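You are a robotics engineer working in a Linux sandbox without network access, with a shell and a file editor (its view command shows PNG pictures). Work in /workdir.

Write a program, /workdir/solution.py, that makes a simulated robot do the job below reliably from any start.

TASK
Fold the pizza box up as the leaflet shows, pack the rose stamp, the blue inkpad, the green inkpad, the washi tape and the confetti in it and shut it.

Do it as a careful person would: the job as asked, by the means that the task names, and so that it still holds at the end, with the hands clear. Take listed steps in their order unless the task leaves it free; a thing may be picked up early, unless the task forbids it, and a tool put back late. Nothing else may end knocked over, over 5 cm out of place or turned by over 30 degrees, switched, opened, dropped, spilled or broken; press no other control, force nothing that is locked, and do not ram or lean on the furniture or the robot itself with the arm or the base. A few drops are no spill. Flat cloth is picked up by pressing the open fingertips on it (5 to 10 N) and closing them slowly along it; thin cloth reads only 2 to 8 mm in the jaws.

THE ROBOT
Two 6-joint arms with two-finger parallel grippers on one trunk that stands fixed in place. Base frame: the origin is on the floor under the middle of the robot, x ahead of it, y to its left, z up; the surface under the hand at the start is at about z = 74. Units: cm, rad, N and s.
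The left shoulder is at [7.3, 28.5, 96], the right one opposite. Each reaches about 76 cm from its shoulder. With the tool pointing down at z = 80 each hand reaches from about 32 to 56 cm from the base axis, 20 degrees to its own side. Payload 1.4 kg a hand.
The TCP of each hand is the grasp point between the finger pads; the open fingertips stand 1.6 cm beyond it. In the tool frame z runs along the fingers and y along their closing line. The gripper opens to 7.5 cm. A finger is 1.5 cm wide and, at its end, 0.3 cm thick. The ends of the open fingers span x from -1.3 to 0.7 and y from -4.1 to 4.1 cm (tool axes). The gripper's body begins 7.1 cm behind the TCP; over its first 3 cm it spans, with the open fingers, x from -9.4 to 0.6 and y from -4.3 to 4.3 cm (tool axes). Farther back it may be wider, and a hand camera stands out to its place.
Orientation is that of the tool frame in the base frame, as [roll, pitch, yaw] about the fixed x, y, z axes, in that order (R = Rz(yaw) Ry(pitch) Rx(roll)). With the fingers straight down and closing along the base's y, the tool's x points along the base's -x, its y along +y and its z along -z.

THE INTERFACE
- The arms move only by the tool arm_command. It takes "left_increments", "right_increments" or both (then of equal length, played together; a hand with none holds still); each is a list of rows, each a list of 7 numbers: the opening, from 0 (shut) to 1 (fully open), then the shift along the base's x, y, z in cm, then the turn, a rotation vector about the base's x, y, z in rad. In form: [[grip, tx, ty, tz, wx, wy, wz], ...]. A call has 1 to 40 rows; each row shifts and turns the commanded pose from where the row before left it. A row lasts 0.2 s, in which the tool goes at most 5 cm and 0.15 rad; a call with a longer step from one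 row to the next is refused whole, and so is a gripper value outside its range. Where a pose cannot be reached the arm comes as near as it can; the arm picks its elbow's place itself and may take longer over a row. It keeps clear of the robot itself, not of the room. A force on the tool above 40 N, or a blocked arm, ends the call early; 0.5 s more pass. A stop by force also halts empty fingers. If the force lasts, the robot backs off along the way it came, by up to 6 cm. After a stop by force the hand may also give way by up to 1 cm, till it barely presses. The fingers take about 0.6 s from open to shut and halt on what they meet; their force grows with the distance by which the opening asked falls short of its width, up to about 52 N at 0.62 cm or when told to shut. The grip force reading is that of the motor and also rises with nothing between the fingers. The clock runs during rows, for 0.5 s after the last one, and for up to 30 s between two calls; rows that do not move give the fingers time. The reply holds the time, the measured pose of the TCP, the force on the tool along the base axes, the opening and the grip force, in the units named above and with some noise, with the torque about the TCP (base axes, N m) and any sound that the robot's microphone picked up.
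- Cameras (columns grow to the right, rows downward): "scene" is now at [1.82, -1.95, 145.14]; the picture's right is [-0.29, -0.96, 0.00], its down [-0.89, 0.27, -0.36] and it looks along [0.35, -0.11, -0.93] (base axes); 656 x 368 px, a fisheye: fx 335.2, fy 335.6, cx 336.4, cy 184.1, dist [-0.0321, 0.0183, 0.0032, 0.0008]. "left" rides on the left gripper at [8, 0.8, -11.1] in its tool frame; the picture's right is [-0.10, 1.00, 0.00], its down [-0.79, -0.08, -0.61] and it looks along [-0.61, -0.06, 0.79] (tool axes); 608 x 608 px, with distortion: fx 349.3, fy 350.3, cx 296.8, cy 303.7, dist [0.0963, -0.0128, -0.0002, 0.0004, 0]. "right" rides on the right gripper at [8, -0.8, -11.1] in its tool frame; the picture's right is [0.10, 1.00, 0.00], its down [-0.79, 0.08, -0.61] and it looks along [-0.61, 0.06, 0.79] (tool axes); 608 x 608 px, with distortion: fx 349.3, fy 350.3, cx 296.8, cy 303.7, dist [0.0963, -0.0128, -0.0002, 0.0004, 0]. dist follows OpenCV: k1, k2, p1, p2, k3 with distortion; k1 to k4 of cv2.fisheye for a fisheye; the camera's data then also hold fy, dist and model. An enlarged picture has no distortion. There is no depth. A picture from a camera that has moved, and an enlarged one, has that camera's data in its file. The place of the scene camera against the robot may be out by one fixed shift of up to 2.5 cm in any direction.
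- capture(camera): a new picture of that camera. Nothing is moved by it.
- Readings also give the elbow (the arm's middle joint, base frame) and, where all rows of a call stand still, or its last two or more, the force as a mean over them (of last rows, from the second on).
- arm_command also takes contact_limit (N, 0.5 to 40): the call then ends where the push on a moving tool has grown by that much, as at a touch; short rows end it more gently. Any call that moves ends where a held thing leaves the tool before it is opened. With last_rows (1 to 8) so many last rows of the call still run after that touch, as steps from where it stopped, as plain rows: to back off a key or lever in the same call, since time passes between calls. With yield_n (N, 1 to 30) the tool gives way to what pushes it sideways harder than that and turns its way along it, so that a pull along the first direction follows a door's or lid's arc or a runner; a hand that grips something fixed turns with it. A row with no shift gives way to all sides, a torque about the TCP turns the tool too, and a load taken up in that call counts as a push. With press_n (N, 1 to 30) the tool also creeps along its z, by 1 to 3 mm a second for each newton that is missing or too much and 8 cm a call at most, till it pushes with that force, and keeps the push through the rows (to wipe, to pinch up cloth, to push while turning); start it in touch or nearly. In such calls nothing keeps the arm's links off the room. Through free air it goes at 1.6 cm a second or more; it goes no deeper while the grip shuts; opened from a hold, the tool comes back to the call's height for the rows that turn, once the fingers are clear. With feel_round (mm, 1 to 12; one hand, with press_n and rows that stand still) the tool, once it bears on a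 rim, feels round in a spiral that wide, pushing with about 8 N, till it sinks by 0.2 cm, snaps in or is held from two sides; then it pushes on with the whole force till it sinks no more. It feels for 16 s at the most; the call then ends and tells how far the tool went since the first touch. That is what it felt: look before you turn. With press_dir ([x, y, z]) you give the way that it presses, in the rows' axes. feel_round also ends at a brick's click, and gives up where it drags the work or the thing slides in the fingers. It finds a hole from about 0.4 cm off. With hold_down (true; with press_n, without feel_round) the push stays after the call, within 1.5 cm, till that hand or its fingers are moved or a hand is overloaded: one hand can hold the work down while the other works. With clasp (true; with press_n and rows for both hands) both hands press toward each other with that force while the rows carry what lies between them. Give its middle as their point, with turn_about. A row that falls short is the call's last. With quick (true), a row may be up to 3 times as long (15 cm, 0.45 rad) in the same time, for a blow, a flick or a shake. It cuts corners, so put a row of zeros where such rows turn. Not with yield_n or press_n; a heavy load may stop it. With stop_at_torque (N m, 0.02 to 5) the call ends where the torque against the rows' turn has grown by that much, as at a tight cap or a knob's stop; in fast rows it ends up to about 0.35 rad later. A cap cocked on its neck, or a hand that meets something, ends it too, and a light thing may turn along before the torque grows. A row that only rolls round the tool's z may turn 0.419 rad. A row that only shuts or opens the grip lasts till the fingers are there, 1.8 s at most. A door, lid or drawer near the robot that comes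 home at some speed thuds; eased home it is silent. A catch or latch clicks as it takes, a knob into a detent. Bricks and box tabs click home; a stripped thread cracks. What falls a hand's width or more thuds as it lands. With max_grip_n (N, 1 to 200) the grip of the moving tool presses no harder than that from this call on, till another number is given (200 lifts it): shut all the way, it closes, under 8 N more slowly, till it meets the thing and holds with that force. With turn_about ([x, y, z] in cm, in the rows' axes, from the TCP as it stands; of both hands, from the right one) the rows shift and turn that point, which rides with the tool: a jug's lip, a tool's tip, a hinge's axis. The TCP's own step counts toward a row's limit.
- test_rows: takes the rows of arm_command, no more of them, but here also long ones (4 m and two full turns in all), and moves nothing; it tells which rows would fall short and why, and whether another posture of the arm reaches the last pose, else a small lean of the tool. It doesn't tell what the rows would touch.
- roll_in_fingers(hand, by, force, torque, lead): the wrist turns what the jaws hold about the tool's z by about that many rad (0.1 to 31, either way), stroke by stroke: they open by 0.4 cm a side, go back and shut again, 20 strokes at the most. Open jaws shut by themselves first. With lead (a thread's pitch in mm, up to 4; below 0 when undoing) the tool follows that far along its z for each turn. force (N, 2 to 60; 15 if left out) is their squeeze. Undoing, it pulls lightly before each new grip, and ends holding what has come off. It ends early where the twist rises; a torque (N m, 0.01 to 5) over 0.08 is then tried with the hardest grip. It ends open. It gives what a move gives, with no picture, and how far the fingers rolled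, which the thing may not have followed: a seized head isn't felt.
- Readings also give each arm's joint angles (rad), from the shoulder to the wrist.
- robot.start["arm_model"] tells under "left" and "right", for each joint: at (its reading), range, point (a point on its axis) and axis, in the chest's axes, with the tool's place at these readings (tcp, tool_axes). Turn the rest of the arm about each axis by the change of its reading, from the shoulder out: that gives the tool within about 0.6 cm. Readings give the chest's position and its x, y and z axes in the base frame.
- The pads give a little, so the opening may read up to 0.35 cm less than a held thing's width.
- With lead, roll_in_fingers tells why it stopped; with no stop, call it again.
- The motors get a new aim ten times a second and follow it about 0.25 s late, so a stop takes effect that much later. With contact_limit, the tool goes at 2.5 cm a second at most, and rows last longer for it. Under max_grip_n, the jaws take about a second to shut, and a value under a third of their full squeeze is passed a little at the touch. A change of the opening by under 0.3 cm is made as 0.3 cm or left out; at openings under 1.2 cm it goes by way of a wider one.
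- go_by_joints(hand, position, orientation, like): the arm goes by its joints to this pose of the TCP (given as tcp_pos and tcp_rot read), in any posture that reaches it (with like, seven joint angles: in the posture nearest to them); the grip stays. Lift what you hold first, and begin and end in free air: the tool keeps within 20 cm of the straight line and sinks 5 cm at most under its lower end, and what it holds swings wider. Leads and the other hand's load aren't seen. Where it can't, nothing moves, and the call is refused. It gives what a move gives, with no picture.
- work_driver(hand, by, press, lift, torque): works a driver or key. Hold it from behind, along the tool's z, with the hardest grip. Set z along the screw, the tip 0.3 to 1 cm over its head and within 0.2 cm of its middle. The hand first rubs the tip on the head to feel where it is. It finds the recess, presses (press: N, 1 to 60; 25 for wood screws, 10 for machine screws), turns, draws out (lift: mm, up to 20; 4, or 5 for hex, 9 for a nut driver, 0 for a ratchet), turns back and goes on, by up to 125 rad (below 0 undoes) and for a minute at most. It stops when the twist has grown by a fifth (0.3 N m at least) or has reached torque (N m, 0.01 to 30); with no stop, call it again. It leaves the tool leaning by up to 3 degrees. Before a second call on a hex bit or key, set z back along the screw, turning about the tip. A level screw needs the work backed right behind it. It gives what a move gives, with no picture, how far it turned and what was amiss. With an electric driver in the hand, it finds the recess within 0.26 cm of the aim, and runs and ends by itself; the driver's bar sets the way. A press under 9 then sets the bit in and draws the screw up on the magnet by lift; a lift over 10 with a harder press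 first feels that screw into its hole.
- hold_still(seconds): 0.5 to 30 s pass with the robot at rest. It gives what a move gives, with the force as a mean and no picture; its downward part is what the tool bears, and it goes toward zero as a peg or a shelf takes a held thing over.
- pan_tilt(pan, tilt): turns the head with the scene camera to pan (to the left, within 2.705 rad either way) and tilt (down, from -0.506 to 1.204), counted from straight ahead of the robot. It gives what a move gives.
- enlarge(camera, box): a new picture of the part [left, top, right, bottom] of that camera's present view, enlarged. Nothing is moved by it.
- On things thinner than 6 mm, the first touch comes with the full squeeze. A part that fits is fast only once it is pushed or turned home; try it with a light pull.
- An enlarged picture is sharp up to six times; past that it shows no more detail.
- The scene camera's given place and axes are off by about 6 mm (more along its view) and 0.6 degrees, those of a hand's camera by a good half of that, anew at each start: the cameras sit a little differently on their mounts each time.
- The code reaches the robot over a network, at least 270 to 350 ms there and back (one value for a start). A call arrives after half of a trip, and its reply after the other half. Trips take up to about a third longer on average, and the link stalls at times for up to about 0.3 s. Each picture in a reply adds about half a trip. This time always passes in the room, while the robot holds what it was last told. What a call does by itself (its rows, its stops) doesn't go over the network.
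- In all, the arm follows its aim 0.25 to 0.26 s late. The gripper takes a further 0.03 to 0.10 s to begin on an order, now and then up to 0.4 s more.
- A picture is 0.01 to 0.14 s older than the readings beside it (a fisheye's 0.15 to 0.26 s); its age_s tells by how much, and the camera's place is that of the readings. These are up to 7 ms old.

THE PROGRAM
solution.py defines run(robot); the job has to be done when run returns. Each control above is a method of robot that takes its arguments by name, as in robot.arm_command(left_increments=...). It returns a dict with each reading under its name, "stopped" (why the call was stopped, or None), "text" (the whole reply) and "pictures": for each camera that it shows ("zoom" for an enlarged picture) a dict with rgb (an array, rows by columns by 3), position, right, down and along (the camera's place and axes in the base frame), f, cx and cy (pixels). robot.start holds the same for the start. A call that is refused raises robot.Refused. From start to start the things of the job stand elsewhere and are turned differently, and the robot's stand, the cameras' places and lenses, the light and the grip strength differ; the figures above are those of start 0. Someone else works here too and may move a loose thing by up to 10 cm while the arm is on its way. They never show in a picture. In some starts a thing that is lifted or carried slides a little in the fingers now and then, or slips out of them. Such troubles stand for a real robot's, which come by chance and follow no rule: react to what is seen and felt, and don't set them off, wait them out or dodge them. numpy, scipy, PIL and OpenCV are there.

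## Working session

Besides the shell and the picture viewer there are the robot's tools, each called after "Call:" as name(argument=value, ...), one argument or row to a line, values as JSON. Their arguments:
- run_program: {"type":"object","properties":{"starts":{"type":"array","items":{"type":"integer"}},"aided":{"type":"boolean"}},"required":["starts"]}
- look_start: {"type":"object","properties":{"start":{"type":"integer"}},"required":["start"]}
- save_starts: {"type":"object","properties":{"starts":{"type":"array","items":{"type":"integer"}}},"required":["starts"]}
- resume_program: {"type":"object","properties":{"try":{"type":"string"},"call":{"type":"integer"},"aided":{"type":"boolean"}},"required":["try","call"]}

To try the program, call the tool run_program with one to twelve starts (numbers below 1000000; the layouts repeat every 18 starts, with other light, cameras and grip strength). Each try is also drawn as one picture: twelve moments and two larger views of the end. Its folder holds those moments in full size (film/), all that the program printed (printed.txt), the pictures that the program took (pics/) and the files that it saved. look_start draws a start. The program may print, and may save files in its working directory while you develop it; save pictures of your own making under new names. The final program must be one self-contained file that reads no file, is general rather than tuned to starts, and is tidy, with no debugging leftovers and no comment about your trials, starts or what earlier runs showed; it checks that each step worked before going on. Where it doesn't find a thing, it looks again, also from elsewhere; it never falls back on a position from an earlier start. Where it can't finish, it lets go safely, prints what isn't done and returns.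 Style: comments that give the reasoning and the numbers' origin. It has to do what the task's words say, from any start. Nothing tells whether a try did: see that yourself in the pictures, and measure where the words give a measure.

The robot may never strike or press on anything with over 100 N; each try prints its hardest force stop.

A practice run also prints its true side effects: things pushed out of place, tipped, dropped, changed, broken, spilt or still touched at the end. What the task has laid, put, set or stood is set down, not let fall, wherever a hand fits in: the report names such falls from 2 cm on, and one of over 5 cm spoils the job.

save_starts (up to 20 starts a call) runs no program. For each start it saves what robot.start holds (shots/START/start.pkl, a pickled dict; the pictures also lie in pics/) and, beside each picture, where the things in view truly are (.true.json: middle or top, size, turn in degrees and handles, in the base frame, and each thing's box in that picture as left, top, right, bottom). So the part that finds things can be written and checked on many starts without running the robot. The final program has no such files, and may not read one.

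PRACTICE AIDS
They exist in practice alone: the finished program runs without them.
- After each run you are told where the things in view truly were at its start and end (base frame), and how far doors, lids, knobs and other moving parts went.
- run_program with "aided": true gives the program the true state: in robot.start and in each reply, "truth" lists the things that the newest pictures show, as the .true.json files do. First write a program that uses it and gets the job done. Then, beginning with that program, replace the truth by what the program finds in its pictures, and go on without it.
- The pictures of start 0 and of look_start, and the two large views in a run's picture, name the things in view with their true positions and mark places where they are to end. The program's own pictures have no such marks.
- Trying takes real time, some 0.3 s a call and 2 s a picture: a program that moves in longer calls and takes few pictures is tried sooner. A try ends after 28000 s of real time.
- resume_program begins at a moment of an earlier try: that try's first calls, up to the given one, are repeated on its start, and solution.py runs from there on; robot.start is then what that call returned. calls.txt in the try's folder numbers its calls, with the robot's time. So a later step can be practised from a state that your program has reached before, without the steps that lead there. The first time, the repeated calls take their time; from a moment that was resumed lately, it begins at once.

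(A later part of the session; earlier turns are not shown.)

```bash
cd /workdir; sed -n '/fold_front/,$p' runs/088_start2/log.txt | cut -c1-200 | head -60
```

```text
581/241 ===== fold_front | inner=0 top=-0 front=0 [40.1 16.3 -3] z74.2
581/241 front is [-0.08 -0.04 -0.04]  | inner=0 top=-0 front=0 [40.1 16.3 -3] z74.2
581/241 front [1 0] 0.36 | inner=0 top=-0 front=0 [40.1 16.3 -3] z74.2
581/241 pin [[-2.5 0.8] 105 25 45] 0.1 | inner=0 top=-0 front=0 [40.1 16.3 -3] z74.2
590/245 touch [-0.19 0.26 0.02] | inner=0 top=0 front=0 [40.1 16.3 -3] z74.1
601/250 touch [-0.15 -0.2 -0.01] | inner=0 top=0 front=0 [40.1 16.3 -3] z74.1
606/252 edge 0.52 | inner=0 top=0 front=0 [40.1 16.3 -3] z74.1
613/255 edge 0.07 | inner=1 top=1 front=0 [40.1 16.3 -3] z74.1
618/256 front up | inner=6 top=8 front=89 [40.1 16.3 -3] z74.1
630/261 front is [41.18 5.1 -0.04]  | inner=6 top=8 front=89 [40.1 16.3 -3] z74.1
630/261 front [1 20] 0.33 | inner=6 top=8 front=89 [40.1 16.3 -3] z74.1
630/261 style sideL [1 33 3.2 -12] 0.14 | inner=6 top=8 front=89 [40.1 16.3 -3] z74.1
642/265 pinch 0.17 -12 [] 33 | inner=6 top=2 front=42 [40.6 16.2 -2] z74.1
658/271 rolled 3 [[2.13 2.81] [-0.87 2.86]] [-1.8 -2.9 2.6]  | inner=50 top=99 front=90 [40.4 16.3 -3] z74.1
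660/272 low 2.7 [[2.04 0.76] [-0.66 0.79]] [0.4 1.4 2.3]  | inner=63 top=98 front=89 [40.4 16.2 -3] z74.1
662/273 shut 0.72 [[0.69 1.07] [-0.03 1.09]] [-4 -4.8 -0.6]  | inner=110 top=71 front=90 [40.5 16.3 -2] z74.2
666/275 leaning 1.45 [[0.18 0.59] [-1.27 0.68]] [-0.8 4.3 3.9]  | inner=105 top=76 front=90 [40.4 16.2 -3] z74.1
668/276 stroked 1.45 [[0.23 0.62] [-1.2 0.81]] [-2.1 0.9 6.5]  | inner=104 top=76 front=90 [40.4 16.2 -3] z74.1
672/277 off 2.12 [[0.97 5.63] [-0.64 4.26]] [3.8 2.6 -1.3]  | inner=102 top=77 front=90 [40.4 16.2 -3] z74.1
675/278 press 4 2.15 [[0.74 4.74] [-0.92 3.37]] [-0.6 0.2 3.8]  | inner=98 top=82 front=90 [40.4 16.2 -3] z74.1
678/279 press 7 2.17 [[0.74 4.54] [-0.94 3.17]] [-0.9 0.7 6.2] heard: click, click | inner=95 top=84 front=90 [40.4 16.2 -3] z74.1
690/285 front is [81.81 84.05 96.11] heard: click, click | inner=95 top=84 front=90 [40.4 16.2 -3] z74.1
690/285 front [1 20] 0.33 | inner=95 top=84 front=90 [40.4 16.2 -3] z74.1
690/285 style sideL [1 33 3.2 -12] 0.13 | inner=95 top=84 front=90 [40.4 16.2 -3] z74.1
   see#55 left True [132 190 65] {'earFL': 5, 'front': -8} [0.1 -0.7 -1.4]
703/289 pinch 0.17 -12 [] 33 | inner=95 top=84 front=90 [40.6 16.1 -3] z75.9
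   see#56 left True [63 94 29] {'earFL': 6, 'front': -8} [-0.2 -0.5 -1.1]
   see#57 right True [134 196 64] {'front': -8, 'earFL': 6, 'earFR': 6} [-0.2 -0.7 -0.9]
715/295 rolled 3.62 [[3.47 2.49] [-0.15 2.37]] [2.1 4.7 -0.5]  | inner=95 top=84 front=90 [40.7 16.1 -3] z74.3
717/296 low 2.75 [[1.25 0.49] [-1.5 0.59]] [2.6 3.4 5.1]  | inner=95 top=84 front=90 [40.7 16.1 -3] z74.1
720/297 shut 0.72 [[0.67 0.92] [-0.05 0.94]] [-1.6 -1.3 1.1]  | inner=97 top=84 front=90 [40.7 16.1 -3] z74.1
723/299 leaning 1.45 [[0.29 0.51] [-1.16 0.6]] [-2.2 2.3 4]  | inner=97 top=84 front=90 [40.7 16.1 -3] z74.1
726/300 stroked 1.45 [[0.3 0.52] [-1.13 0.71]] [-2.3 3.1 8]  | inner=97 top=84 front=90 [40.7 16 -3] z74.1
730/301 off 2.12 [[1.02 5.48] [-0.6 4.11]] [2.4 2.4 -0.5]  | inner=96 top=83 front=90 [40.7 16 -3] z74.1
733/302 press 4 2.15 [[0.78 4.69] [-0.88 3.32]] [-1 0.8 5]  | inner=96 top=83 front=90 [40.7 16 -3] z74.1
736/303 press 7 2.17 [[0.77 4.54] [-0.91 3.16]] [-0.1 1.8 6.1]  | inner=96 top=83 front=90 [40.7 16 -3] z74.1
738/304 press 10 2.2 [[0.73 4.28] [-0.98 2.9]] [0.2 2.3 8.7]  | inner=96 top=83 front=90 [40.7 16 -3] z74.1
744/306 rolled 3.23 [[0.64 1.3] [-2.58 1.58]] [-4.9 -7.2 1.5]  | inner=95 top=84 front=90 [40.7 16 -3] z74.1
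746/307 low 2.62 [[0.52 0.49] [-2.09 0.64]] [-0.8 -0.7 6.7]  | inner=95 top=86 front=90 [40.7 16 -4] z74.1
749/308 shut 0.72 [[0.59 1.03] [-0.13 1.06]] [-1.9 -3.3 -0.5]  | inner=95 top=85 front=90 [40.8 16 -3] z74.2
752/310 leaning 1.48 [[0.15 0.68] [-1.33 0.78]] [-2.9 2.7 3.6]  | inner=95 top=86 front=90 [40.7 15.9 -4] z74.1
755/311 stroked 1.45 [[0.17 0.5] [-1.26 0.69]] [-1.3 2.2 7.6]  | inner=95 top=86 front=90 [40.7 15.9 -4] z74.1
759/312 off 2.12 [[1 5.57] [-0.62 4.2]] [0.7 1.9 0.3]  | inner=94 top=85 front=90 [40.7 15.9 -4] z74.1
762/313 press 4 2.15 [[0.76 4.55] [-0.9 3.19]] [0.1 0.7 3.9]  | inner=94 top=85 front=90 [40.7 15.9 -4] z74.1
765/314 press 7 2.17 [[0.75 4.4] [-0.93 3.02]] [0 1.1 6.4]  | inner=94 top=85 front=90 [40.7 15.9 -4] z74.1
767/315 press 10 2.2 [[0.7 4.17] [-1.01 2.79]] [0.6 0.9 9.2]  | inner=94 top=85 front=90 [40.7 15.9 -4] z74.1
773/317 rolled 2.95 [[0.6 1.45] [-2.34 1.67]] [3.2 4 -0.9]  | inner=94 top=86 front=90 [40.7 15.9 -4] z74.1
775/318 low 2.65 [[0.44 0.48] [-2.2 0.66]] [0 0.2 7]  | inner=94 top=87 front=90 [40.7 15.9 -4] z74.1
777/319 shut 0.72 [[0.58 0.92] [-0.14 0.95]] [0.8 1 0.8]  | inner=94 top=86 front=90 [40.8 15.9 -3] z74.2
781/321 leaning 1.45 [[0.09 0.51] [-1.36 0.6]] [-1.2 1.8 3.3]  | inner=94 top=86 front=90 [40.7 15.9 -4] z74.1
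784/322 stroked 1.45 [[0.12 0.49] [-1.32 0.68]] [-1.3 2.5 7.7]  | inner=94 top=86 front=90 [40.7 15.8 -4] z74.1
788/323 off 2.12 [[0.96 5.55] [-0.66 4.18]] [0.8 2.5 -2.9]  | inner=94 top=86 front=90 [40.7 15.9 -4] z74.1
791/324 press 4 2.15 [[0.7 4.53] [-0.96 3.17]] [-1.1 0.7 3.8]  | inner=94 top=86 front=90 [40.7 15.9 -4] z74.1
793/325 press 7 2.17 [[0.7 4.4] [-0.98 3.02]] [-0.8 0.6 6.1]  | inner=94 top=86 front=90 [40.7 15.9 -4] z74.1
796/326 press 10 2.2 [[0.66 4.15] [-1.06 2.77]] [0.2 2.6 10]  | inner=94 top=86 front=90 [40.7 15.8 -4] z74.1
801/328 rolled 2.92 [[0.4 1.26] [-2.51 1.5]] [-5.4 -7.8 0.5]  | inner=94 top=86 front=90 [40.7 15.8 -4] z74.1
804/329 low 2.6 [[0.41 0.46] [-2.18 0.64]] [1.9 2.3 9.1]  | inner=94 top=86 front=90 [40.7 15.8 -4] z74.1
806/330 shut 0.72 [[0.57 1.36] [-0.15 1.39]] [-0.6 -2.5 0.8]  | inner=95 top=86 front=90 [40.7 15.9 -4] z74.1
810/332 leaning 1.48 [[0.02 0.9] [-1.45 0.99]] [0 3.8 4.5]  | inner=95 top=86 front=90 [40.7 15.8 -4] z74.1
812/333 stroked 1.48 [[0.04 0.53] [-1.43 0.72]] [-0.8 3.1 5.7]  | inner=94 top=86 front=90 [40.7 15.8 -4] z74.1
```

```bash
cd /workdir; sed -n '/fold_ears/,$p' runs/088_start16/log.txt | grep -v -E "see#.*True" | cut -c1-230 | head -75
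```

```text
386/174 ===== fold_ears | earFL=-0 earBL=-0 earFR=-12 earBR=1 [37.4 15.3 -3] z74.1
386/174 ear earBL -1 0 0.48 | earFL=-0 earBL=-0 earFR=-12 earBR=1 [37.4 15.3 -3] z74.1
386/174 pin [[0 -15] -90 25 -90] 0.24 | earFL=-0 earBL=-0 earFR=-12 earBR=1 [37.4 15.3 -3] z74.1
397/178 touch [-0.34 -0.56 -0.22] | earFL=-0 earBL=-0 earFR=0 earBR=1 [37.4 15.3 -3] z74.1
413/184 rolled | earFL=-0 earBL=168 earFR=0 earBR=1 [37.4 15.2 -3] z74.3
429/191 ear earBR 1 0 0.52 | earFL=-0 earBL=89 earFR=0 earBR=1 [37.4 15.3 -3] z74.1
429/191 pin [[0 -15] -90 25 -90] 0.24 | earFL=-0 earBL=89 earFR=0 earBR=1 [37.4 15.3 -3] z74.1
439/195 touch [-0.19 -0.51 -0.05] | earFL=-0 earBL=89 earFR=0 earBR=1 [37.4 15.3 -3] z74.1
458/201 rolled | earFL=-0 earBL=89 earFR=0 earBR=161 [37.1 15.3 -1] z74.5
474/208 ear earFL -1 0 0.23 | earFL=-0 earBL=89 earFR=0 earBR=86 [37.1 15.3 -1] z74.1
474/208 pin [[6 -16.5] -73 33 -45] 0.18 | earFL=-0 earBL=89 earFR=0 earBR=86 [37.1 15.3 -1] z74.1
485/212 touch [-0.08 -0.21 0.05] | earFL=-0 earBL=89 earFR=0 earBR=86 [37.1 15.3 -1] z74.1
503/218 rolled | earFL=167 earBL=89 earFR=0 earBR=86 [37.1 15.3 -1] z74.8
520/225 ear earFR 1 12 0.2 | earFL=167 earBL=89 earFR=0 earBR=86 [37.1 15.4 -2] z74.1
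520/225 pin [[-6 -16.5] -143 25 -90] 0.1 | earFL=167 earBL=89 earFR=0 earBR=86 [37.1 15.4 -2] z74.1
531/229 touch [-0.57 -0.66 -0.14] | earFL=88 earBL=89 earFR=0 earBR=86 [37.2 15.4 -2] z74.1
  STOP in move:969 < land:1269 < pin:1528 < turn_ear:1552 rows 2 tip [30.58 -1.53 74.2] z [0.33 0.22 -0.92] F [-1.7, -1.9, 15.0] q [0.78 0.48 2.37 -0.08 1.65 1.69] call 230 ["right hand out of reach, approached as far as the arm c
trying again: out of reach
542/235 settle [36.92 14.13 -0.06] 6.97 [40 16 -0.04] 0.14 | earFL=88 earBL=88 earFR=0 earBR=86 [36.4 14 -3] z74.1
542/235 style sideR [1 0 0 -12 -12] 0.24 | earFL=88 earBL=88 earFR=0 earBR=86 [36.4 14 -3] z74.1
552/239 pinch 0.15 -12 [-12] 0 | earFL=88 earBL=88 earFR=0 earBR=86 [36.7 13.9 -3] z74.1
561/244 ear earFR 1 12 0.23 | earFL=88 earBL=88 earFR=0 earBR=86 [39.6 16 -1] z74.1
561/244 pin [[-6 -16.5] -125 41 45] 0.2 | earFL=88 earBL=88 earFR=0 earBR=86 [39.6 16 -1] z74.1
trying again: the right hand doesn't get over its work
577/252 ear earFR 1 12 0.23 | earFL=88 earBL=88 earFR=0 earBR=86 [39.6 16 -1] z74.1
577/252 pin [[-6 -16.5] -125 41 45] 0.2 | earFL=88 earBL=88 earFR=0 earBR=86 [39.6 16 -1] z74.1
590/256 touch [2.05 2.33 -0.07] | earFL=88 earBL=88 earFR=0 earBR=86 [41 18.1 1] z74.1
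   see#55 left False [5 137 -43]  [-0.8 -2.1 -2.5]
609/264 rolled | earFL=88 earBL=88 earFR=162 earBR=86 [42 18 -2] z74.3
627/271 ===== fold_front | front=-5 top=1 inner=2 [41.8 18 -2] z74.2
627/271 front is [0.08 0.08 0.06]  | front=-5 top=1 inner=2 [41.8 18 -2] z74.2
627/271 settle [42.35 18.09 -0.04] 4.9 [40 16 -0.04] 0.14 | front=-5 top=1 inner=2 [41.8 18 -2] z74.2
627/271 style sideL [1 0 0 -12 -12] 0.59 | front=-5 top=1 inner=2 [41.8 18 -2] z74.2
640/275 pinch 0.15 -12 [-12] 0 | front=0 top=0 inner=2 [41.6 18 -2] z74.2
649/280 front [1 0] 0.36 | front=0 top=0 inner=2 [39.3 16.1 -2] z74.1
649/280 pin [[-2.5 0.8] 105 25 45] 0.1 | front=0 top=0 inner=2 [39.3 16.1 -2] z74.1
658/284 touch [-0.48 0.44 -0.03] | front=0 top=0 inner=2 [39.3 16.1 -2] z74.1
673/293 touch [0.64 0.51 -0.11] | front=0 top=0 inner=0 [39.3 16.1 -2] z74.1
677/295 edge 0.56 | front=0 top=0 inner=0 [39.3 16.1 -2] z74.1
685/298 edge 0.05 | front=0 top=1 inner=1 [39.3 16.1 -2] z74.1
689/299 front up | front=83 top=7 inner=7 [39.3 16.1 -2] z74.1
701/304 front is [37.8 3.9 0.11]  | front=83 top=7 inner=7 [39.3 16.1 -2] z74.1
701/304 front [1 20] 0.31 | front=83 top=7 inner=7 [39.3 16.1 -2] z74.1
701/304 style sideL [1 33 3.2 -12] 0.14 | front=83 top=7 inner=7 [39.3 16.1 -2] z74.1
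712/308 pinch 0.15 -12 [] 33 | front=39 top=1 inner=7 [39.3 16 -2] z74.1
733/318 rolled 3.06 [[3.54 0.47] [0.48 0.5]] [-4.8 -8.7 0.8]  | front=90 top=49 inner=105 [39.7 16.4 0] z74.1
735/319 low 2.64 [[3.12 0.33] [0.48 0.33]] [0.1 -2.9 7.7]  | front=90 top=49 inner=110 [39.7 16.5 0] z74.1
737/320 shut 0.87 [[2.17 0.65] [1.3 0.66]] [-10.4 -17.6 1.2]  | front=90 top=56 inner=123 [40 17.1 1] z74.4
741/322 leaning 1.44 [[2.34 0.29] [0.9 0.38]] [-2.4 -3.8 8.3]  | front=90 top=54 inner=120 [40 17.1 1] z74.1
744/323 stroked 1.62 [[2.29 0.18] [0.68 0.36]] [-1.5 -5.8 12.4]  | front=90 top=54 inner=121 [40 17.1 1] z74.1
  STOP in move:969 < lock_front:1727 < roll_front:1698 < fold_front:1755 rows 15 tip [39.08 10.19 75.79] z [0.26 0.53 -0.81] F [-0.5, 1.2, 4.7] q [0.74 0.81 1.74 0.02 1.35 0.97] call 325 []
trying again: stopped in row 11 (right hand): the arm was blocked; the commanded pose is now the measured one
   see#70 scene False [21 371 -110] {'earBL': 12, 'sideL': 10} [-2.7 -12.8 -2.2]
774/340 front is [49.18 36.14 64.29]  | front=90 top=54 inner=121 [42.7 29 0] z74.1
774/340 settle [43.4 29.22 -0.02] 30.58 [40 15.25 -0.04] 0.03 | front=90 top=54 inner=121 [42.7 29 0] z74.1
774/340 style sideL [1 0 0 -12 -12] 0.58 | front=90 top=54 inner=121 [42.7 29 0] z74.1
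788/344 pinch 0.15 -12 [-12] 0 | front=52 top=30 inner=72 [42.8 29 0] z74.1
800/349 front [1 20] 0.31 | front=52 top=30 inner=72 [39.6 15.2 -1] z74.1
800/349 style sideL [1 33 3.2 -12] 0.14 | front=52 top=30 inner=72 [39.6 15.2 -1] z74.1
811/353 pinch 0.15 -12 [] 33 | front=52 top=30 inner=71 [39.6 15.1 -1] z74.1
828/363 rolled 3.06 [[1.59 2.65] [-1.46 2.77]] [-2.9 -4.3 0.9]  | front=89 top=45 inner=113 [39.7 15.1 -1] z74.1
830/364 low 2.49 [[0.57 0.42] [-1.92 0.57]] [-0.5 1.1 3.2]  | front=90 top=54 inner=123 [39.7 15.1 -2] z74.1
832/365 shut 0.72 [[0.71 1.08] [-0.01 1.1]] [-1.8 -1.8 0.5]  | front=90 top=56 inner=124 [39.8 15.2 -1] z74.2
836/367 leaning 1.47 [[0.1 0.61] [-1.37 0.7]] [0 3.7 2.6]  | front=90 top=57 inner=123 [39.6 15 -2] z74.1
839/368 stroked 1.47 [[0.05 0.36] [-1.4 0.56]] [-0.2 5 6.3]  | front=90 top=57 inner=122 [39.6 14.9 -2] z74.1
843/369 off 2.16 [[0.68 5.55] [-0.99 4.18]] [0.5 0 -0.3]  | front=81 top=33 inner=83 [39.7 15 -2] z74.1
846/370 press 4 2.19 [[0.67 4.85] [-1.02 3.47]] [-0.4 0.6 4]  | front=84 top=39 inner=92 [39.7 15 -2] z74.1
848/371 press 7 2.19 [[0.57 4.66] [-1.13 3.29]] [-0.1 1.6 5.7]  | front=84 top=39 inner=95 [39.7 15 -2] z74.1
851/372 press 10 2.22 [[0.49 4.31] [-1.25 2.94]] [-0.3 2.6 7.5]  | front=86 top=40 inner=103 [39.7 15 -2] z74.1
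856/374 rolled 3.03 [[1.18 2.21] [-1.84 2.38]] [-1.5 -1.9 2]  | front=90 top=49 inner=117 [39.7 15 -2] z74.1
859/375 low 2.73 [[0.53 0.37] [-2.2 0.55]] [-0.7 0.3 3.6]  | front=90 top=53 inner=123 [39.7 14.9 -2] z74.1
861/376 shut 0.72 [[0.57 1.11] [-0.15 1.14]] [-1.7 -2.2 -3.2]  | front=90 top=55 inner=124 [39.7 15.1 -1] z74.4
865/378 leaning 1.47 [[0.03 0.78] [-1.44 0.88]] [0 4.1 1.8]  | front=91 top=57 inner=123 [39.6 14.9 -2] z74.3
867/379 stroked 1.47 [[-0.03 0.34] [-1.48 0.55]] [-0.6 3.1 4.3]  | front=90 top=57 inner=122 [39.6 14.8 -2] z74.1
871/380 off 2.19 [[0.85 5.39] [-0.85 4.01]] [2.3 2.1 -1.9]  | front=84 top=34 inner=88 [39.7 14.9 -2] z74.1
```

```bash
cd /workdir; grep -h "STOP" runs/088_start{2,4,5,7,12,16}/log.txt | cut -c1-480; echo; sed -n '/fold_ears/,$p' runs/088_start12/log.txt | grep -v -E "see#.*True|STOP" | sed 's/| earFL.*\[\(.*\)\] z.*/|\1/' | cut -c1-140 | sed -n 12,40p
```

```text
  STOP in move:969 < lift:1357 < crease:1461 < fold_sides:2276 rows 7 tip [48.91 14.88 75.89] z [0.49 -0.03 -0.87] F [0.0, 0.6, 0.2] q [0.27 0.58 2.13 -0.05 1.68 1.79] call 116 []
  STOP in move:969 < take_edge:1387 < bend:1410 < crease:1463 rows 6 tip [26.62 34.98 74.95] z [0.34 0.01 -0.94] F [-1.1, 0.0, 1.8] q [0 0.01 2.98 -0.23 1.55 -1.61] call 410 []
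  STOP in move:969 < take_edge:1390 < raise_back:1804 < attempt:1494 rows 7 tip [39.45 36.01 76.62] z [0.34 -0.45 -0.83] F [2.8, 1.8, -1.3] q [-0.42 0.56 2.04 0.38 0.96 -0.38] call 546 []
  STOP in move:969 < take_edge:1387 < bend:1410 < crease:1463 rows 6 tip [31.7 36.03 75.04] z [0.33 -0.01 -0.94] F [-0.1, -1.5, 2.1] q [-0.07 0.17 2.76 -0.17 1.53 -1.77] call 364 []
  STOP in move:969 < take_edge:1387 < bend:1410 < crease:1463 rows 6 tip [31.49 36.01 74.93] z [0.34 -0.01 -0.94] F [0.3, 0.2, 0.7] q [-0.07 0.16 2.79 -0.2 1.53 -1.78] call 372 []
  STOP in move:969 < lift:1360 < crease:1461 < fold_sides:2276 rows 1 tip [36.74 16.73 76.27] z [-0.61 -0.09 -0.79] F [-3.3, 0.6, 1.5] q [0.38 1.16 1.05 1.5 1.25 -1.11] call 45 []
  STOP in move:969 < lock_front:1732 < roll_front:1698 < fold_front:1755 rows 6 tip [40.57 10.58 77.97] z [0.37 0.6 -0.71] F [0.0, 0.9, 0.4] q [0.7 0.76 1.83 -0.17 1.37 0.98] call 293 []
  STOP in travel:1046 < hover:1253 < turn_ear:1553 < fold_ear:1578 rows 19 tip [32.66 6.12 84.37] z [0.01 -0.01 -1] F [-1.2, 1.3, 0.5] q [0.81 0.54 1.62 0.96 1.56 -0.62] call 243 ['left hand out of reach, approached as far as the arm can: row 19 (row 19: the arm would meet the other arm; short by 2.4 cm and 0.087 rad)']
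  STOP in travel:1046 < hover:1253 < turn_ear:1553 < fold_ear:1578 rows 19 tip [31.91 4.46 83.85] z [0 0 -1] F [-2.9, 2.0, -1.0] q [0.86 0.57 1.58 0.97 1.57 -0.64] call 261 ['left hand out of reach, approached as far as the arm can: row 19 (row 19: the arm would meet the other arm; short by 1.0 cm and 0.035 rad)']
  STOP in let_go:1482 < recover:1489 < fold_ear:1580 < fold_ears:2280 rows 4 tip [32.15 4.34 84.23] z [0 0 -1] F [-1.1, -0.1, -0.7] q [0.85 0.58 1.56 0.99 1.57 -0.64] call 263 ['left hand out of reach, approached as far as the arm can: row 1 (row 1: the arm would meet the other arm; short by 0.7 cm and 0.0 rad)']
  STOP in let_go:1482 < recover:1489 < fold_ear:1580 < fold_ears:2280 rows 2 tip [32.15 4.32 84.22] z [0 0 -1] F [-1.2, 0.4, -0.6] q [0.85 0.58 1.56 0.99 1.57 -0.64] call 264 ['left hand out of reach, approached as far as the arm can: row 1 (row 1: the arm would meet the other arm; short by 2.1 cm and 0.0 rad)']
  STOP in travel:1046 < hover:1253 < turn_ear:1553 < fold_ear:1578 rows 19 tip [30.92 6.01 83.96] z [-0 0 -1] F [-1.8, 2.0, -0.2] q [0.85 0.51 1.67 0.94 1.56 -0.64] call 284 ['left hand out of reach, approached as far as the arm can: row 19 (row 19: the arm would meet the other arm; short by 1.5 cm and 0.052 rad)']
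  STOP in let_go:1482 < recover:1489 < fold_ear:1580 < fold_ears:2280 rows 4 tip [30.7 6.28 85.82] z [-0.01 0.01 -1] F [-0.2, 0.0, -0.6] q [0.85 0.49 1.64 1.01 1.56 -0.64] call 286 ['left hand out of reach, approached as far as the arm can: row 3 (row 3: the arm would meet the other arm; short by 0.5 cm and 0.0 rad)']
  STOP in let_go:1482 < recover:1489 < fold_ear:1580 < fold_ears:2280 rows 2 tip [30.72 6.27 85.81] z [-0 0.01 -1] F [-0.3, -0.2, -0.6] q [0.85 0.49 1.64 1.01 1.56 -0.64] call 287 ['left hand out of reach, approached as far as the arm can: row 1 (row 1: the arm would meet the other arm; short by 1.0 cm and 0.0 rad)']
  STOP in travel:1046 < hover:1253 < turn_ear:1553 < fold_ear:1578 rows 19 tip [31.35 6.4 84.22] z [0 -0 -1] F [-0.8, 0.8, 0.3] q [0.83 0.5 1.67 0.94 1.56 -0.63] call 300 ['left hand out of reach, approached as far as the arm can: row 19 (row 19: the arm would meet the other arm; short by 2.2 cm and 0.087 rad)']
  STOP in let_go:1482 < recover:1489 < fold_ear:1580 < fold_ears:2280 rows 1 tip [45.29 1.15 75.01] z [-0.2 0.4 -0.9] F [3.8, 1.7, 0.8] q [0.54 1.3 0.63 1.15 1.09 -0.51] call 304 []
  STOP in travel:1046 < hover:1253 < turn_ear:1553 < fold_ear:1578 rows 19 tip [30.93 5.46 83.72] z [-0 0.01 -1] F [-1.1, 1.2, -0.2] q [0.86 0.54 1.65 0.95 1.56 -0.63] call 316 ['left hand out of reach, approached as far as the arm can: row 19 (row 19: the arm would meet the other arm; short by 1.0 cm and 0.035 rad)']
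  STOP in let_go:1482 < recover:1489 < fold_ear:1580 < fold_ears:2280 rows 4 tip [30.73 5.8 83.9] z [-0.01 0.02 -1] F [1.7, -2.5, -0.9] q [0.86 0.54 1.64 0.97 1.57 -0.63] call 318 ['left hand out of reach, approached as far as the arm can: row 2 (row 2: the arm would meet the other arm; short by 1.0 cm and 0.0 rad)']
  STOP in let_go:1482 < recover:1489 < fold_ear:1580 < fold_ears:2280 rows 2 tip [30.72 5.76 83.91] z [-0.01 0.02 -1] F [-0.9, -0.9, -0.7] q [0.86 0.54 1.64 0.97 1.56 -0.63] call 319 ['left hand out of reach, approached as far as the arm can: row 1 (row 1: the arm would meet the other arm; short by 1.8 cm and 0.0 rad)']
  STOP in move:969 < nip:1440 < crease:1465 < fold_sides:2276 rows 6 tip [42.13 15.37 75.91] z [0.51 -0.04 -0.86] F [0.0, -0.8, 0.5] q [0.33 0.43 2.46 -0.25 1.68 1.85] call 147 []
  STOP in move:969 < land:1269 < pin:1528 < turn_ear:1552 rows 2 tip [30.58 -1.53 74.2] z [0.33 0.22 -0.92] F [-1.7, -1.9, 15.0] q [0.78 0.48 2.37 -0.08 1.65 1.69] call 230 ["right hand out of reach, approached as far as the arm can: row 2 (row 2: the arm would meet the robot's body; short by 1.6 cm and 0.052 rad)"]
  STOP in move:969 < lock_front:1727 < roll_front:1698 < fold_front:1755 rows 15 tip [39.08 10.19 75.79] z [0.26 0.53 -0.81] F [-0.5, 1.2, 4.7] q [0.74 0.81 1.74 0.02 1.35 0.97] call 325 []

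558/241 touch [-0.12 -0.28 0.08] |39 15.7 5
trying again: out of reach
580/251 ear earFL -1 0 0.12 |39.2 15.1 5
580/251 pin [[3 -16.5] -73 33 -90] 0.12 |39.2 15.1 5
594/259 touch [0.7 -0.43 -0.12] |39.2 15.1 5
trying again: out of reach
while letting go: out of reach
while letting go: out of reach
614/269 settle [39 14.93 0.11] 16.24 [38 16 0.08] 6.25 |39.7 14.7 6
614/269 style sideR [1 0 0 -12 -12] 0.19 |39.7 14.7 6
624/273 pinch 0.18 -12 [-12] 0 |39.4 14.6 6
633/278 ear earFL -1 0 0.13 |38.2 15.6 4
633/278 pin [[6 -16.5] -73 25 -45] 0.11 |38.2 15.6 4
644/282 touch [-0.16 0.16 0.03] |38.2 15.6 4
trying again: out of reach
while letting go: out of reach
while letting go: out of reach
665/292 ear earFL -1 0 0.13 |38.2 15.5 4
665/292 pin [[6 -16.5] -73 25 -45] 0.11 |38.2 15.5 4
677/298 touch [0.58 0.37 0.01] |38.2 15.6 4
trying again: out of reach
while letting go: stopped in row 3 (right hand): the force on the tool passed its limit at 40 N (the readings are from after the stop); the 
700/308 ear earFL -1 0 0.11 |38.5 15.4 5
700/308 pin [[6 -16.5] -73 25 -45] 0.11 |38.5 15.4 5
713/314 touch [0.2 0.03 0.06] |38.5 15.4 5
trying again: out of reach
while letting go: out of reach
while letting go: out of reach
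the earFL doesn't stay in; not done: the ears, the front wall, the wings, flap and back wall, packing, shutting the lid
```

```bash
cd /workdir; grep -v -E "see#.*True \[[0-9 ]*\]  " runs/088_start9/log.txt | cut -c1-150 | grep -v -E "touch|style" | sed -n 18,75p
```

```text
194/81 angle sideL 8.65 | sideL=9 sideR=0 [39.1 20.5 -4] z74.1
212/87 lift 4.9 [[-0.4 -0.05] [-5.3 -0.09]] 40 0 | sideL=11 sideR=0 [39 20.4 -4] z74.1
214/88 lifted 4.6 | sideL=51 sideR=0 [39.1 20.4 -4] z74.1
223/92 angle sideL 21.28 | sideL=22 sideR=0 [39.1 20.4 -4] z74.1
223/92 settle [37.45 21.13 -0.06] 346.01 [40 23.5 -0.04] 9.02 | sideL=22 sideR=0 [39.1 20.4 -4] z74.1
233/96 pinch 0.17 -20 [-20] -24 | sideL=68 sideR=1 [39.6 20.3 -4] z74.3
240/101 settle [41.68 23.32 -0.02] 90.93 [40 23.5 -0.04] 9.02 | sideL=36 sideR=1 [43.5 22.8 -2] z74.1
252/105 pinch 0.17 -20 [-20] 0 | sideL=68 sideR=1 [43.6 22.7 -3] z74.3
273/114 pinch 0.17 -20 [38] 0 | sideL=68 sideR=1 [43.8 22.6 -3] z74.4
276/115 bent | sideL=126 sideR=1 [44.1 22.5 -2] z74.3
287/120 angle sideL 65.05 | sideL=64 sideR=1 [43.7 22.7 -3] z74.1
287/120 settle [41.79 23.24 -0.03] 129.56 [40 23.5 -0.04] 9.02 | sideL=64 sideR=1 [43.7 22.7 -3] z74.1
298/124 pinch 0.17 -12 [-12] 0 | sideL=77 sideR=1 [44.2 22.5 -3] z74.2
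323/136 nip 4.61 150 5 0 | sideL=135 sideR=1 [42.4 22.9 -4] z74.1
332/140 angle sideL 73.65 | sideL=73 sideR=1 [42.4 22.9 -4] z74.1
347/147 nip 5.27 153 6 0 | sideL=138 sideR=1 [42.2 22.9 -4] z74.1
356/151 angle sideL 78.65 | sideL=79 sideR=1 [42.3 22.9 -4] z74.1
356/151 angle sideR 0.35 | sideL=79 sideR=1 [42.3 22.9 -4] z74.1
356/151 settle [40.3 23.43 -0.05] 19.54 [38 24.25 -0.04] 9.53 | sideL=79 sideR=1 [42.3 22.9 -4] z74.1
368/155 pinch 0.17 -12 [-12] 0 | sideL=78 sideR=1 [42.4 22.7 -5] z74.2
395/166 lift 5.97 [[0.55 -0.31] [-5.41 -0.5]] 40 0 | sideL=78 sideR=1 [40.3 23.5 -4] z74.1
397/167 lifted 5.03 | sideL=78 sideR=3 [40.2 23.5 -4] z74.1
404/171 angle sideR 2.85 | sideL=78 sideR=3 [40.2 23.5 -4] z74.1
421/177 lift 6.42 [[0.93 -0.28] [-5.48 -0.48]] 40 0 | sideL=78 sideR=3 [40.4 23.5 -3] z74.1
423/178 lifted 5.33 | sideL=78 sideR=5 [40.3 23.5 -3] z74.1
430/182 angle sideR 5.51 | sideL=78 sideR=5 [40.3 23.5 -3] z74.1
447/188 lift 6.1 [[0.58 -0.29] [-5.51 -0.48]] 40 0 | sideL=78 sideR=6 [40.7 23.4 -3] z74.1
450/189 lifted 4.88 | sideL=78 sideR=6 [40.5 23.5 -3] z74.1
456/193 angle sideR 6.54 | sideL=78 sideR=6 [40.5 23.5 -3] z74.1
474/199 lift 6.12 [[0.67 -0.29] [-5.44 -0.5]] 40 0 | sideL=78 sideR=6 [40.8 23.4 -3] z74.1
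476/200 lifted 5.17 | sideL=77 sideR=6 [40.5 23.5 -3] z74.1
483/204 angle sideR 6.45 | sideL=77 sideR=6 [40.5 23.5 -3] z74.1
500/210 lift 5.78 [[0.38 -0.3] [-5.39 -0.49]] 40 0 | sideL=77 sideR=7 [40.8 23.4 -3] z74.1
502/211 lifted 4.78 | sideL=77 sideR=6 [40.4 23.5 -3] z74.1
509/215 angle sideR 5.91 | sideL=77 sideR=6 [40.4 23.5 -3] z74.1
526/221 lift 6.45 [[0.95 -0.27] [-5.49 -0.48]] 40 0 | sideL=77 sideR=6 [40.7 23.5 -3] z74.1
529/222 lifted 5.45 | sideL=77 sideR=6 [40.4 23.5 -3] z74.1
535/226 angle sideR 5.75 | sideL=77 sideR=6 [40.4 23.5 -3] z74.1
552/232 lift 6.05 [[0.62 -0.32] [-5.43 -0.49]] 40 0 | sideL=77 sideR=6 [40.7 23.5 -3] z74.1
555/233 lifted 5.05 | sideL=77 sideR=6 [40.4 23.6 -3] z74.1
562/237 angle sideR 6.19 | sideL=77 sideR=6 [40.4 23.5 -3] z74.1
579/243 lift 6.25 [[0.78 -0.3] [-5.47 -0.5]] 40 0 | sideL=77 sideR=6 [40.7 23.5 -3] z74.1
582/244 lifted 5.17 | sideL=77 sideR=10 [40.3 23.6 -4] z74.1
588/248 angle sideR 9.84 | sideL=77 sideR=10 [40.3 23.6 -4] z74.1
605/254 lift 6.25 [[0.88 -0.33] [-5.37 -0.53]] 40 0 | sideL=77 sideR=10 [40.6 23.5 -3] z74.1
608/255 lifted 5.28 | sideL=77 sideR=12 [40 23.6 -4] z74.1
614/259 angle sideR 11.33 | sideL=77 sideR=12 [39.9 23.6 -4] z74.1
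631/265 lift 6.08 [[0.76 -0.27] [-5.31 -0.47]] 40 0 | sideL=77 sideR=12 [40.2 23.5 -4] z74.1
634/266 lifted 5.12 | sideL=77 sideR=12 [39.5 23.7 -4] z74.1
640/270 angle sideR 12.18 | sideL=77 sideR=12 [39.4 23.7 -4] z74.1
657/276 lift 5.42 [[0.22 -0.29] [-5.2 -0.42]] 40 0 | sideL=77 sideR=15 [39.6 23.7 -4] z74.1
660/277 lifted 4.4 | sideL=77 sideR=52 [39.1 23.7 -4] z74.1
667/281 angle sideR 19.91 | sideL=77 sideR=52 [39.1 23.7 -4] z74.1
677/285 pinch 0 -20 [38] -12 | sideL=77 sideR=23 [36.4 24.2 -7] z74.1
trying again: the jaws missed the card
685/290 angle sideR 20.49 | sideL=77 sideR=23 [36.4 24.2 -7] z74.1
685/290 settle [34.47 24.65 -0.1] 20.38 [38 24.25 -0.04] 9.53 | sideL=77 sideR=23 [36.4 24.2 -7] z74.1
696/294 pinch 0.2 -20 [-20] 0 | sideL=77 sideR=38 [33.5 24.4 -7] z74.4
```

```bash
cd /workdir; sed -n '/===== shut/,$p' runs/088_start3/log.txt | cut -c1-190 | head -18; for s in 2 3 4 5 6 7 11 13 15; do echo "## $s: $(grep -c ' rolled [0-9]' runs/088_start$s/log.txt) locks; $(grep -E '=====' runs/088_start$s/log.txt | cut -d/ -f1 | tr '\n' ' ') lifts $(grep -c ' lifted' runs/088_start$s/log.txt) nips $(grep -c ' nip ' runs/088_start$s/log.txt) settles $(grep -c ' settle ' runs/088_start$s/log.txt) watch $(grep -c ' watch ' runs/088_start$s/log.txt) guide $(grep -c ' guide ' runs/088_start$s/log.txt)"; [ $s != 2 -a $s != 3 ] && grep -E "trying again|ROUTE|lid is|not done|folded, p" runs/088_start$s/log.txt | cut -c1-90; done
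```

```text
1562/703 ===== shut | back=28 flap=43 lid=-0 [37.7 7.2 -1] z74.1
1562/703 style front [1 0] 0.3 | back=28 flap=43 lid=-0 [37.7 7.2 -1] z74.1
1574/707 held [0.33 5.18] [-2.1 -0.1 6.9] | back=28 flap=43 lid=-0 [37.7 7.2 -1] z74.1
1577/708 held [0.41 5.03] [0.2 -1.7 13.2] | back=28 flap=43 lid=-0 [37.7 7.3 -1] z74.1
1585/711 swing [[-14.15 9.83] [-14.19 9.71]] [0.6 3.6 -3.2] | back=28 flap=43 lid=-0 [37.7 7.3 -1] z74.1
1586/712 swing [[-11.37 12.5] [-12.18 10.68]] [0.7 2.4 -2.2] | back=28 flap=43 lid=2 [37.7 7.3 -1] z74.1
1587/713 swing [[-6.61 15.24] [-10.45 8.92]] [2.1 3.3 -1.3] | back=28 flap=43 lid=5 [37.7 7.3 -1] z74.1
1589/714 swing [[-1.39 15.94] [-5.59 9.85]] [0.9 0.7 -1] | back=28 flap=43 lid=7 [37.7 7.3 -1] z74.1
1590/715 swing [[2.86 15.14] [-1.71 9.32]] [-3.7 -0.8 0.3] | back=28 flap=43 lid=17 [37.7 7.3 -1] z74.1
1592/716 swing [[2.97 10.82] [-1.72 5.09]] [-4.1 1.5 2.7] | back=90 flap=43 lid=29 [37.7 7.3 -1] z74.1
1593/717 swing [[3.47 9.63] [-1.19 4.64]] [-0.4 4.8 4.1] | back=90 flap=43 lid=39 [37.7 7.3 -1] z74.1
1594/718 swing [[3.57 9.67] [-1.56 5.01]] [-1.9 9.5 6.2] | back=91 flap=43 lid=39 [37.7 7.3 -2] z74.1
1596/719 swing [[3.9 9.65] [-1.57 4.94]] [-2.3 12.4 7.8] | back=91 flap=43 lid=38 [38 7 -3] z74.1
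   see#125 right False [50 148 -2] {'lid': 27, 'flap': 6} [1.2 3.2 -1]
   see#126 right False [50 150 -2] {'lid': 27, 'flap': 6} [1.2 3.2 -1]
trying again: the right hand doesn't see the box where it should be
   see#127 scene False [62 208 -11] {'flap': 50, 'lid': 74} [1.2 4.9 -1]
   see#128 scene False [64 194 -6] {'flap': 50, 'lid': 57} [1.2 4.9 -1]
## 2: 33 locks; 0 52 377 581  lifts 4 nips 4 settles 5 watch 0 guide 0
## 3: 1 locks; 0 49 458 692 798 1364 1562  lifts 20 nips 8 settles 9 watch 0 guide 0
## 4: 1 locks; 0 51 478 685 810 1348 1596  lifts 15 nips 8 settles 10 watch 2 guide 1
trying again: stopped in row 6 (left hand): the force on the tool passed its limit at 40 N
trying again: the jaws missed the card
trying again: stopped in row 6 (right hand): the force on the tool passed its limit at 40 
trying again: the jaws missed the rose stamp
1664/737 lid is [86.48 93.99 92] | back=88 flap=94 lid=94 [38 6.3 0] z74.1
the box is folded, packed and shut
## 5: 1 locks; 0 49 382 563 673 1212 1416  lifts 17 nips 7 settles 5 watch 11 guide 4
trying again: stopped in row 6 (left hand): the force on the tool passed its limit at 40 N
trying again: stopped in row 6 (left hand): the force on the tool passed its limit at 40 N
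1561/720 lid is [86.58 95.05 92] | back=88 flap=94 lid=95 [40.2 2.5 4] z74.1
the box is folded, packed and shut
## 6: 1 locks; 0 50 421 652 758 1229 1429  lifts 15 nips 7 settles 8 watch 2 guide 1
trying again: the jaws missed the ear
1494/676 lid is [86.68 93.4 92] | back=88 flap=92 lid=93 [37.5 5.3 -1] z74.1
the box is folded, packed and shut
## 7: 1 locks; 0 50 424 604 715 1491 1696  lifts 24 nips 9 settles 8 watch 2 guide 1
trying again: stopped in row 2 (left hand): the force on the tool passed its limit at 40 N
trying again: stopped in row 8 (right hand): the arm was blocked; the commanded pose is no
1761/786 lid is [86.98 92.45 92] | back=88 flap=88 lid=92 [38.2 3.9 0] z74.1
the box is folded, packed and shut
## 11: 1 locks; 0 50 459 678 808 1341 1551  lifts 18 nips 8 settles 6 watch 4 guide 2
trying again: the jaws missed the ear
trying again: the jaws missed the card
1638/724 lid is [86.05 95.12 92] | flap=92 lid=94 back=88 [37.3 5.6 0] z74.1
the box is folded, packed and shut
## 13: 1 locks; 0 49 371 590 696 1164 1362  lifts 14 nips 8 settles 6 watch 2 guide 1
trying again: the jaws missed the ear
1425/658 lid is [86.92 94.31 92] | back=88 flap=91 lid=94 [38.1 5.5 4] z74.1
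the box is folded, packed and shut
## 15: 1 locks; 0 50 435 680 909 1356 1556  lifts 17 nips 8 settles 6 watch 2 guide 1
trying again: out of reach
trying again: out of reach
1621/731 lid is [93.99 85.88 72.61] | back=88 flap=91 lid=93 [37.7 8.2 0] z74.1
the box is folded, packed and shut
```

```bash
cd /workdir; cat mont.py; python mont.py 4 330 runs/088_start{4,5,6,7,11,13,15,3}/snap_end.jpg
```

```text
import sys,cv2,numpy as np,glob,os
def mont(files,out,cols=3,h=None):
    ims=[cv2.imread(f) for f in files]
    H=h or max(i.shape[0] for i in ims)
    ims=[cv2.resize(i,None,fx=H/max(i.shape[:2]),fy=H/max(i.shape[:2]),interpolation=cv2.INTER_AREA) for i in ims]
    H=max(i.shape[0] for i in ims);W=max(i.shape[1] for i in ims)
    cols=min(cols,len(ims)); rows=(len(ims)+cols-1)//cols
    M=np.zeros((rows*H,cols*W,3),np.uint8)
    for k,(i,f) in enumerate(zip(ims,files)):
        y,x=k//cols*H,k%cols*W
        M[y:y+i.shape[0],x:x+i.shape[1]]=i
        cv2.putText(M,os.path.basename(f)[:-4],(x+4,y+16),0,.5,(0,255,255),1)
    cv2.imwrite(out,M)
if __name__=='__main__':
    mont(sys.argv[3:],'w/m.png',int(sys.argv[1]),int(sys.argv[2]))
```

View /workdir/w/m.png

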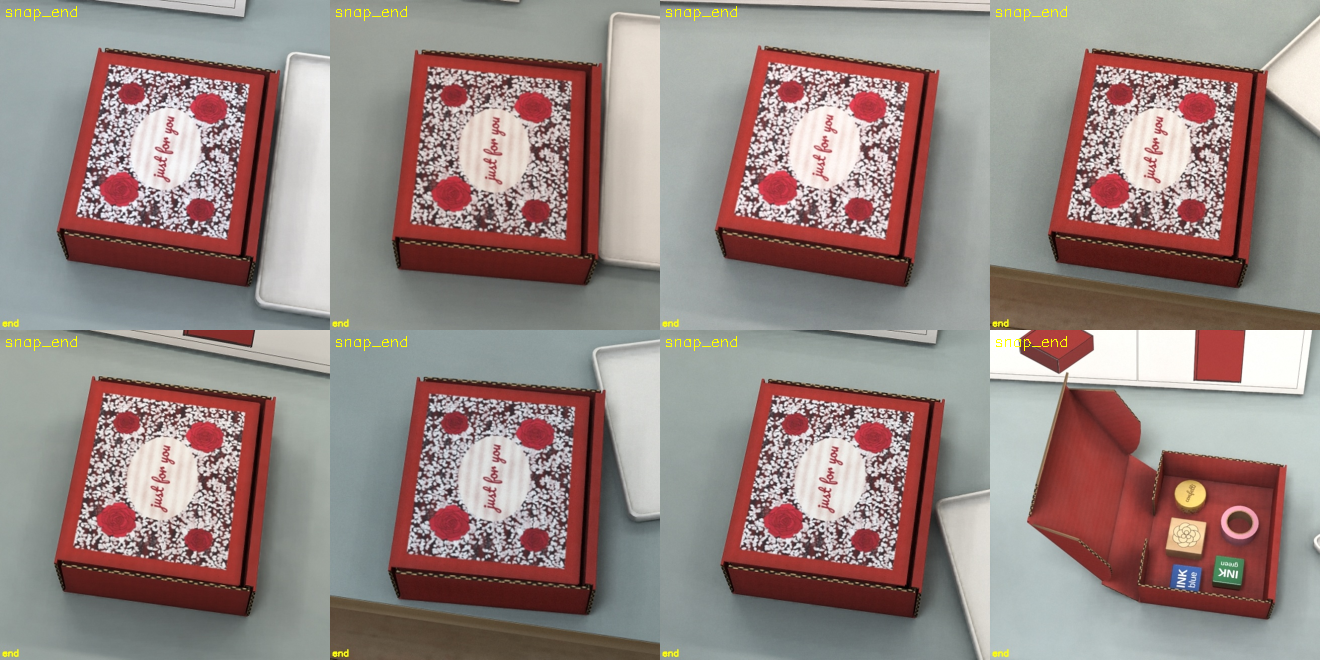

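```bash
cd /workdir; sed -n '/===== fold_back/,/===== pack/p' runs/088_start3/log.txt | grep -v -E "touch|style|see#.*True \[[0-9 ]*\]  " | sed 's/ \(back\|lid\)=-\?0//g; s/ z74.*//' | cut -c1-125 | sed -n 4,75p
```

```text
817/351 lifted 4.72 | wingL=0 flap=4 wingR=0 [39.8 16 -4]
823/355 angle flap 5.6 | wingL=0 flap=4 wingR=0 [39.8 16 -4]
839/361 lift 5.74 [[0.68 0.06] [-5.06 -0.13]] 40 0 | wingL=0 flap=6 wingR=0 [39.9 16.6 -4]
841/362 lifted 4.79 | wingL=0 flap=10 wingR=0 [39.8 16.4 -4]
847/366 angle flap 10.86 | wingL=0 flap=10 wingR=0 [39.8 16.4 -4]
863/372 lift 5.55 [[0.56 0.06] [-4.99 -0.15]] 40 0 | wingL=0 flap=11 wingR=0 [39.9 17 -5]
866/373 lifted 4.59 | wingL=0 flap=14 wingR=0 [39.9 16.7 -5]
871/377 angle flap 13.7 | wingL=0 flap=14 wingR=0 [39.9 16.7 -5]
887/383 lift 5.5 [[0.54 0.07] [-4.96 -0.13]] 40 0 | wingL=0 flap=14 wingR=0 [39.9 17.4 -5]
890/384 lifted 4.37 | wingL=0 flap=48 wingR=0 [39.9 16.9 -5]
895/388 angle flap 18.27 | wingL=0 flap=20 wingR=0 [39.9 16.9 -5]
895/388 angle wingL 0.11 | wingL=0 flap=20 wingR=0 [39.9 16.9 -5]
914/394 lift 4.98 [[-0.07 -0.01] [-5.05 -0.15]] 40 0 | wingL=1 flap=20 wingR=0 [39.7 17 -5]
916/395 lifted 3.9 | wingL=12 flap=20 wingR=0 [39.7 17 -5]
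924/399 angle wingL 12.46 | wingL=12 flap=20 wingR=0 [39.7 17 -5]
942/405 lift 4.9 [[0.05 0.02] [-4.84 -0.13]] 40 0 | wingL=12 flap=20 wingR=0 [39.4 17 -5]
944/406 lifted 3.94 | wingL=47 flap=20 wingR=0 [39.5 17 -5]
953/410 angle wingL 19.09 | wingL=19 flap=20 wingR=0 [39.6 17 -6]
964/414 pinch 0 -20 [38] -24 | wingL=21 flap=20 wingR=0 [40.1 16.8 -8]
trying again: the jaws missed the card
974/419 angle wingL 20.81 | wingL=21 flap=20 wingR=0 [40.1 16.8 -8]
974/419 settle [41.19 16.73 -0.13] 4.47 [40 15.25 -0.04] 0.03 | wingL=21 flap=20 wingR=0 [40.1 16.8 -8]
986/423 pinch 0.16 0 [0] 0 | wingL=21 flap=20 wingR=0 [40 16.8 -8]
1007/432 pinch 0.15 -20 [38] -12 | wingL=67 flap=20 wingR=1 [39.4 15.5 -2]
1010/433 bent | wingL=126 flap=20 wingR=1 [39.4 15.3 -2]
1021/438 angle wingL 64.28 | wingL=65 flap=20 wingR=1 [39.1 15.6 -2]
1036/445 nip 4.59 163 5 0 | wingL=141 flap=20 wingR=1 [39.1 15.5 -2]
1045/449 angle wingL 73.38 | wingL=74 flap=20 wingR=1 [39.2 15.5 -3]
1060/456 nip 4.59 166 6 0 | wingL=140 flap=20 wingR=1 [39.3 15.4 -4]
1069/460 angle wingL 76.44 | wingL=77 flap=20 wingR=1 [39.3 15.4 -4]
1084/467 nip 4.59 166 7 0 | wingL=145 flap=20 wingR=1 [39.4 15.3 -5]
1093/471 angle wingL 80.23 | wingL=81 flap=20 wingR=1 [39.4 15.3 -5]
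1093/471 angle wingR 0.09 | wingL=81 flap=20 wingR=1 [39.4 15.3 -5]
1093/471 settle [40.48 15.23 -0.09] 5.33 [38 15.25 -0.04] 0.03 | wingL=81 flap=20 wingR=1 [39.4 15.3 -5]
1103/475 pinch 0.16 0 [0] 0 | wingL=81 flap=20 wingR=1 [39.3 15.4 -5]
1127/486 lift 5.8 [[0.78 0.03] [-5.01 -0.23]] 40 0 | wingL=81 flap=20 wingR=1 [37.2 15.5 -2]
1130/487 lifted 4.65 | wingL=81 flap=20 wingR=8 [37.2 15.5 -2]
1136/491 angle wingR 9.57 | wingL=81 flap=20 wingR=8 [37.2 15.5 -2]
1152/497 lift 5.89 [[0.94 0.05] [-4.94 -0.22]] 40 0 | wingL=81 flap=20 wingR=8 [37.7 15.6 -2]
1155/498 lifted 4.63 | wingL=81 flap=20 wingR=12 [37.4 15.5 -2]
1161/502 angle wingR 12.21 | wingL=81 flap=20 wingR=12 [37.4 15.5 -2]
1177/508 lift 5.76 [[0.8 0.07] [-4.96 -0.17]] 40 0 | wingL=81 flap=20 wingR=12 [37.9 15.5 -2]
1180/509 lifted 4.6 | wingL=81 flap=20 wingR=12 [37.6 15.5 -1]
1186/513 angle wingR 12.7 | wingL=81 flap=20 wingR=12 [37.6 15.5 -1]
1202/519 lift 5.78 [[0.89 0.05] [-4.89 -0.2]] 40 0 | wingL=80 flap=20 wingR=12 [38.1 15.5 -1]
1205/520 lifted 4.79 | wingL=80 flap=20 wingR=15 [37.9 15.5 0]
1211/524 angle wingR 15.45 | wingL=80 flap=20 wingR=15 [37.8 15.4 0]
1227/530 lift 5.74 [[0.84 0.07] [-4.89 -0.19]] 40 0 | wingL=80 flap=20 wingR=15 [38.4 15.5 0]
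1230/531 lifted 4.72 | wingL=80 flap=20 wingR=18 [38.1 15.4 1]
1236/535 angle wingR 17.63 | wingL=80 flap=20 wingR=18 [38.1 15.4 1]
1252/541 lift 5.7 [[0.86 0.08] [-4.83 -0.17]] 40 0 | wingL=80 flap=20 wingR=18 [38.6 15.4 1]
1255/542 lifted 4.44 | wingL=80 flap=20 wingR=19 [38.3 15.3 2]
1261/546 angle wingR 18.64 | wingL=80 flap=20 wingR=19 [38.3 15.3 2]
1271/550 pinch 0.15 -12 [38] 0 | wingL=80 flap=20 wingR=77 [38.1 15.1 2]
1274/551 bent | wingL=80 flap=20 wingR=128 [38 15.1 1]
1282/556 angle wingR 64.22 | wingL=80 flap=20 wingR=65 [38.4 15.4 2]
1295/563 nip 4.59 163 5 0 | wingL=80 flap=20 wingR=162 [38.4 15.4 2]
1301/567 angle wingR 86.04 | wingL=80 flap=20 wingR=87 [38.4 15.4 2]
1301/567 settle [39.5 15.33 0.04] 11.71 [38.5 7 -0.04] 0.14 | wingL=80 flap=20 wingR=87 [38.4 15.4 2]
1312/571 pinch 0.16 0 [0] 0 | wingL=80 flap=20 wingR=87 [38.5 15.4 2]
1322/576 pin [[0 2] -90 41 0] 0.12 | wingL=80 flap=20 wingR=87 [37.7 7.2 -2]
1344/585 pinch 0.16 -25 [] 20 | wingL=80 flap=63 wingR=87 [37.7 7.2 -2]
1344/585 raise 0.13 | wingL=80 flap=63 wingR=87 [37.7 7.2 -2]
1350/586 lid up [0.1 2.4 -2.5] | back=82 wingL=80 flap=28 wingR=87 [37.7 7.2 -1]
1364/593 ===== pack |  [37.7 7.2 -1]
```

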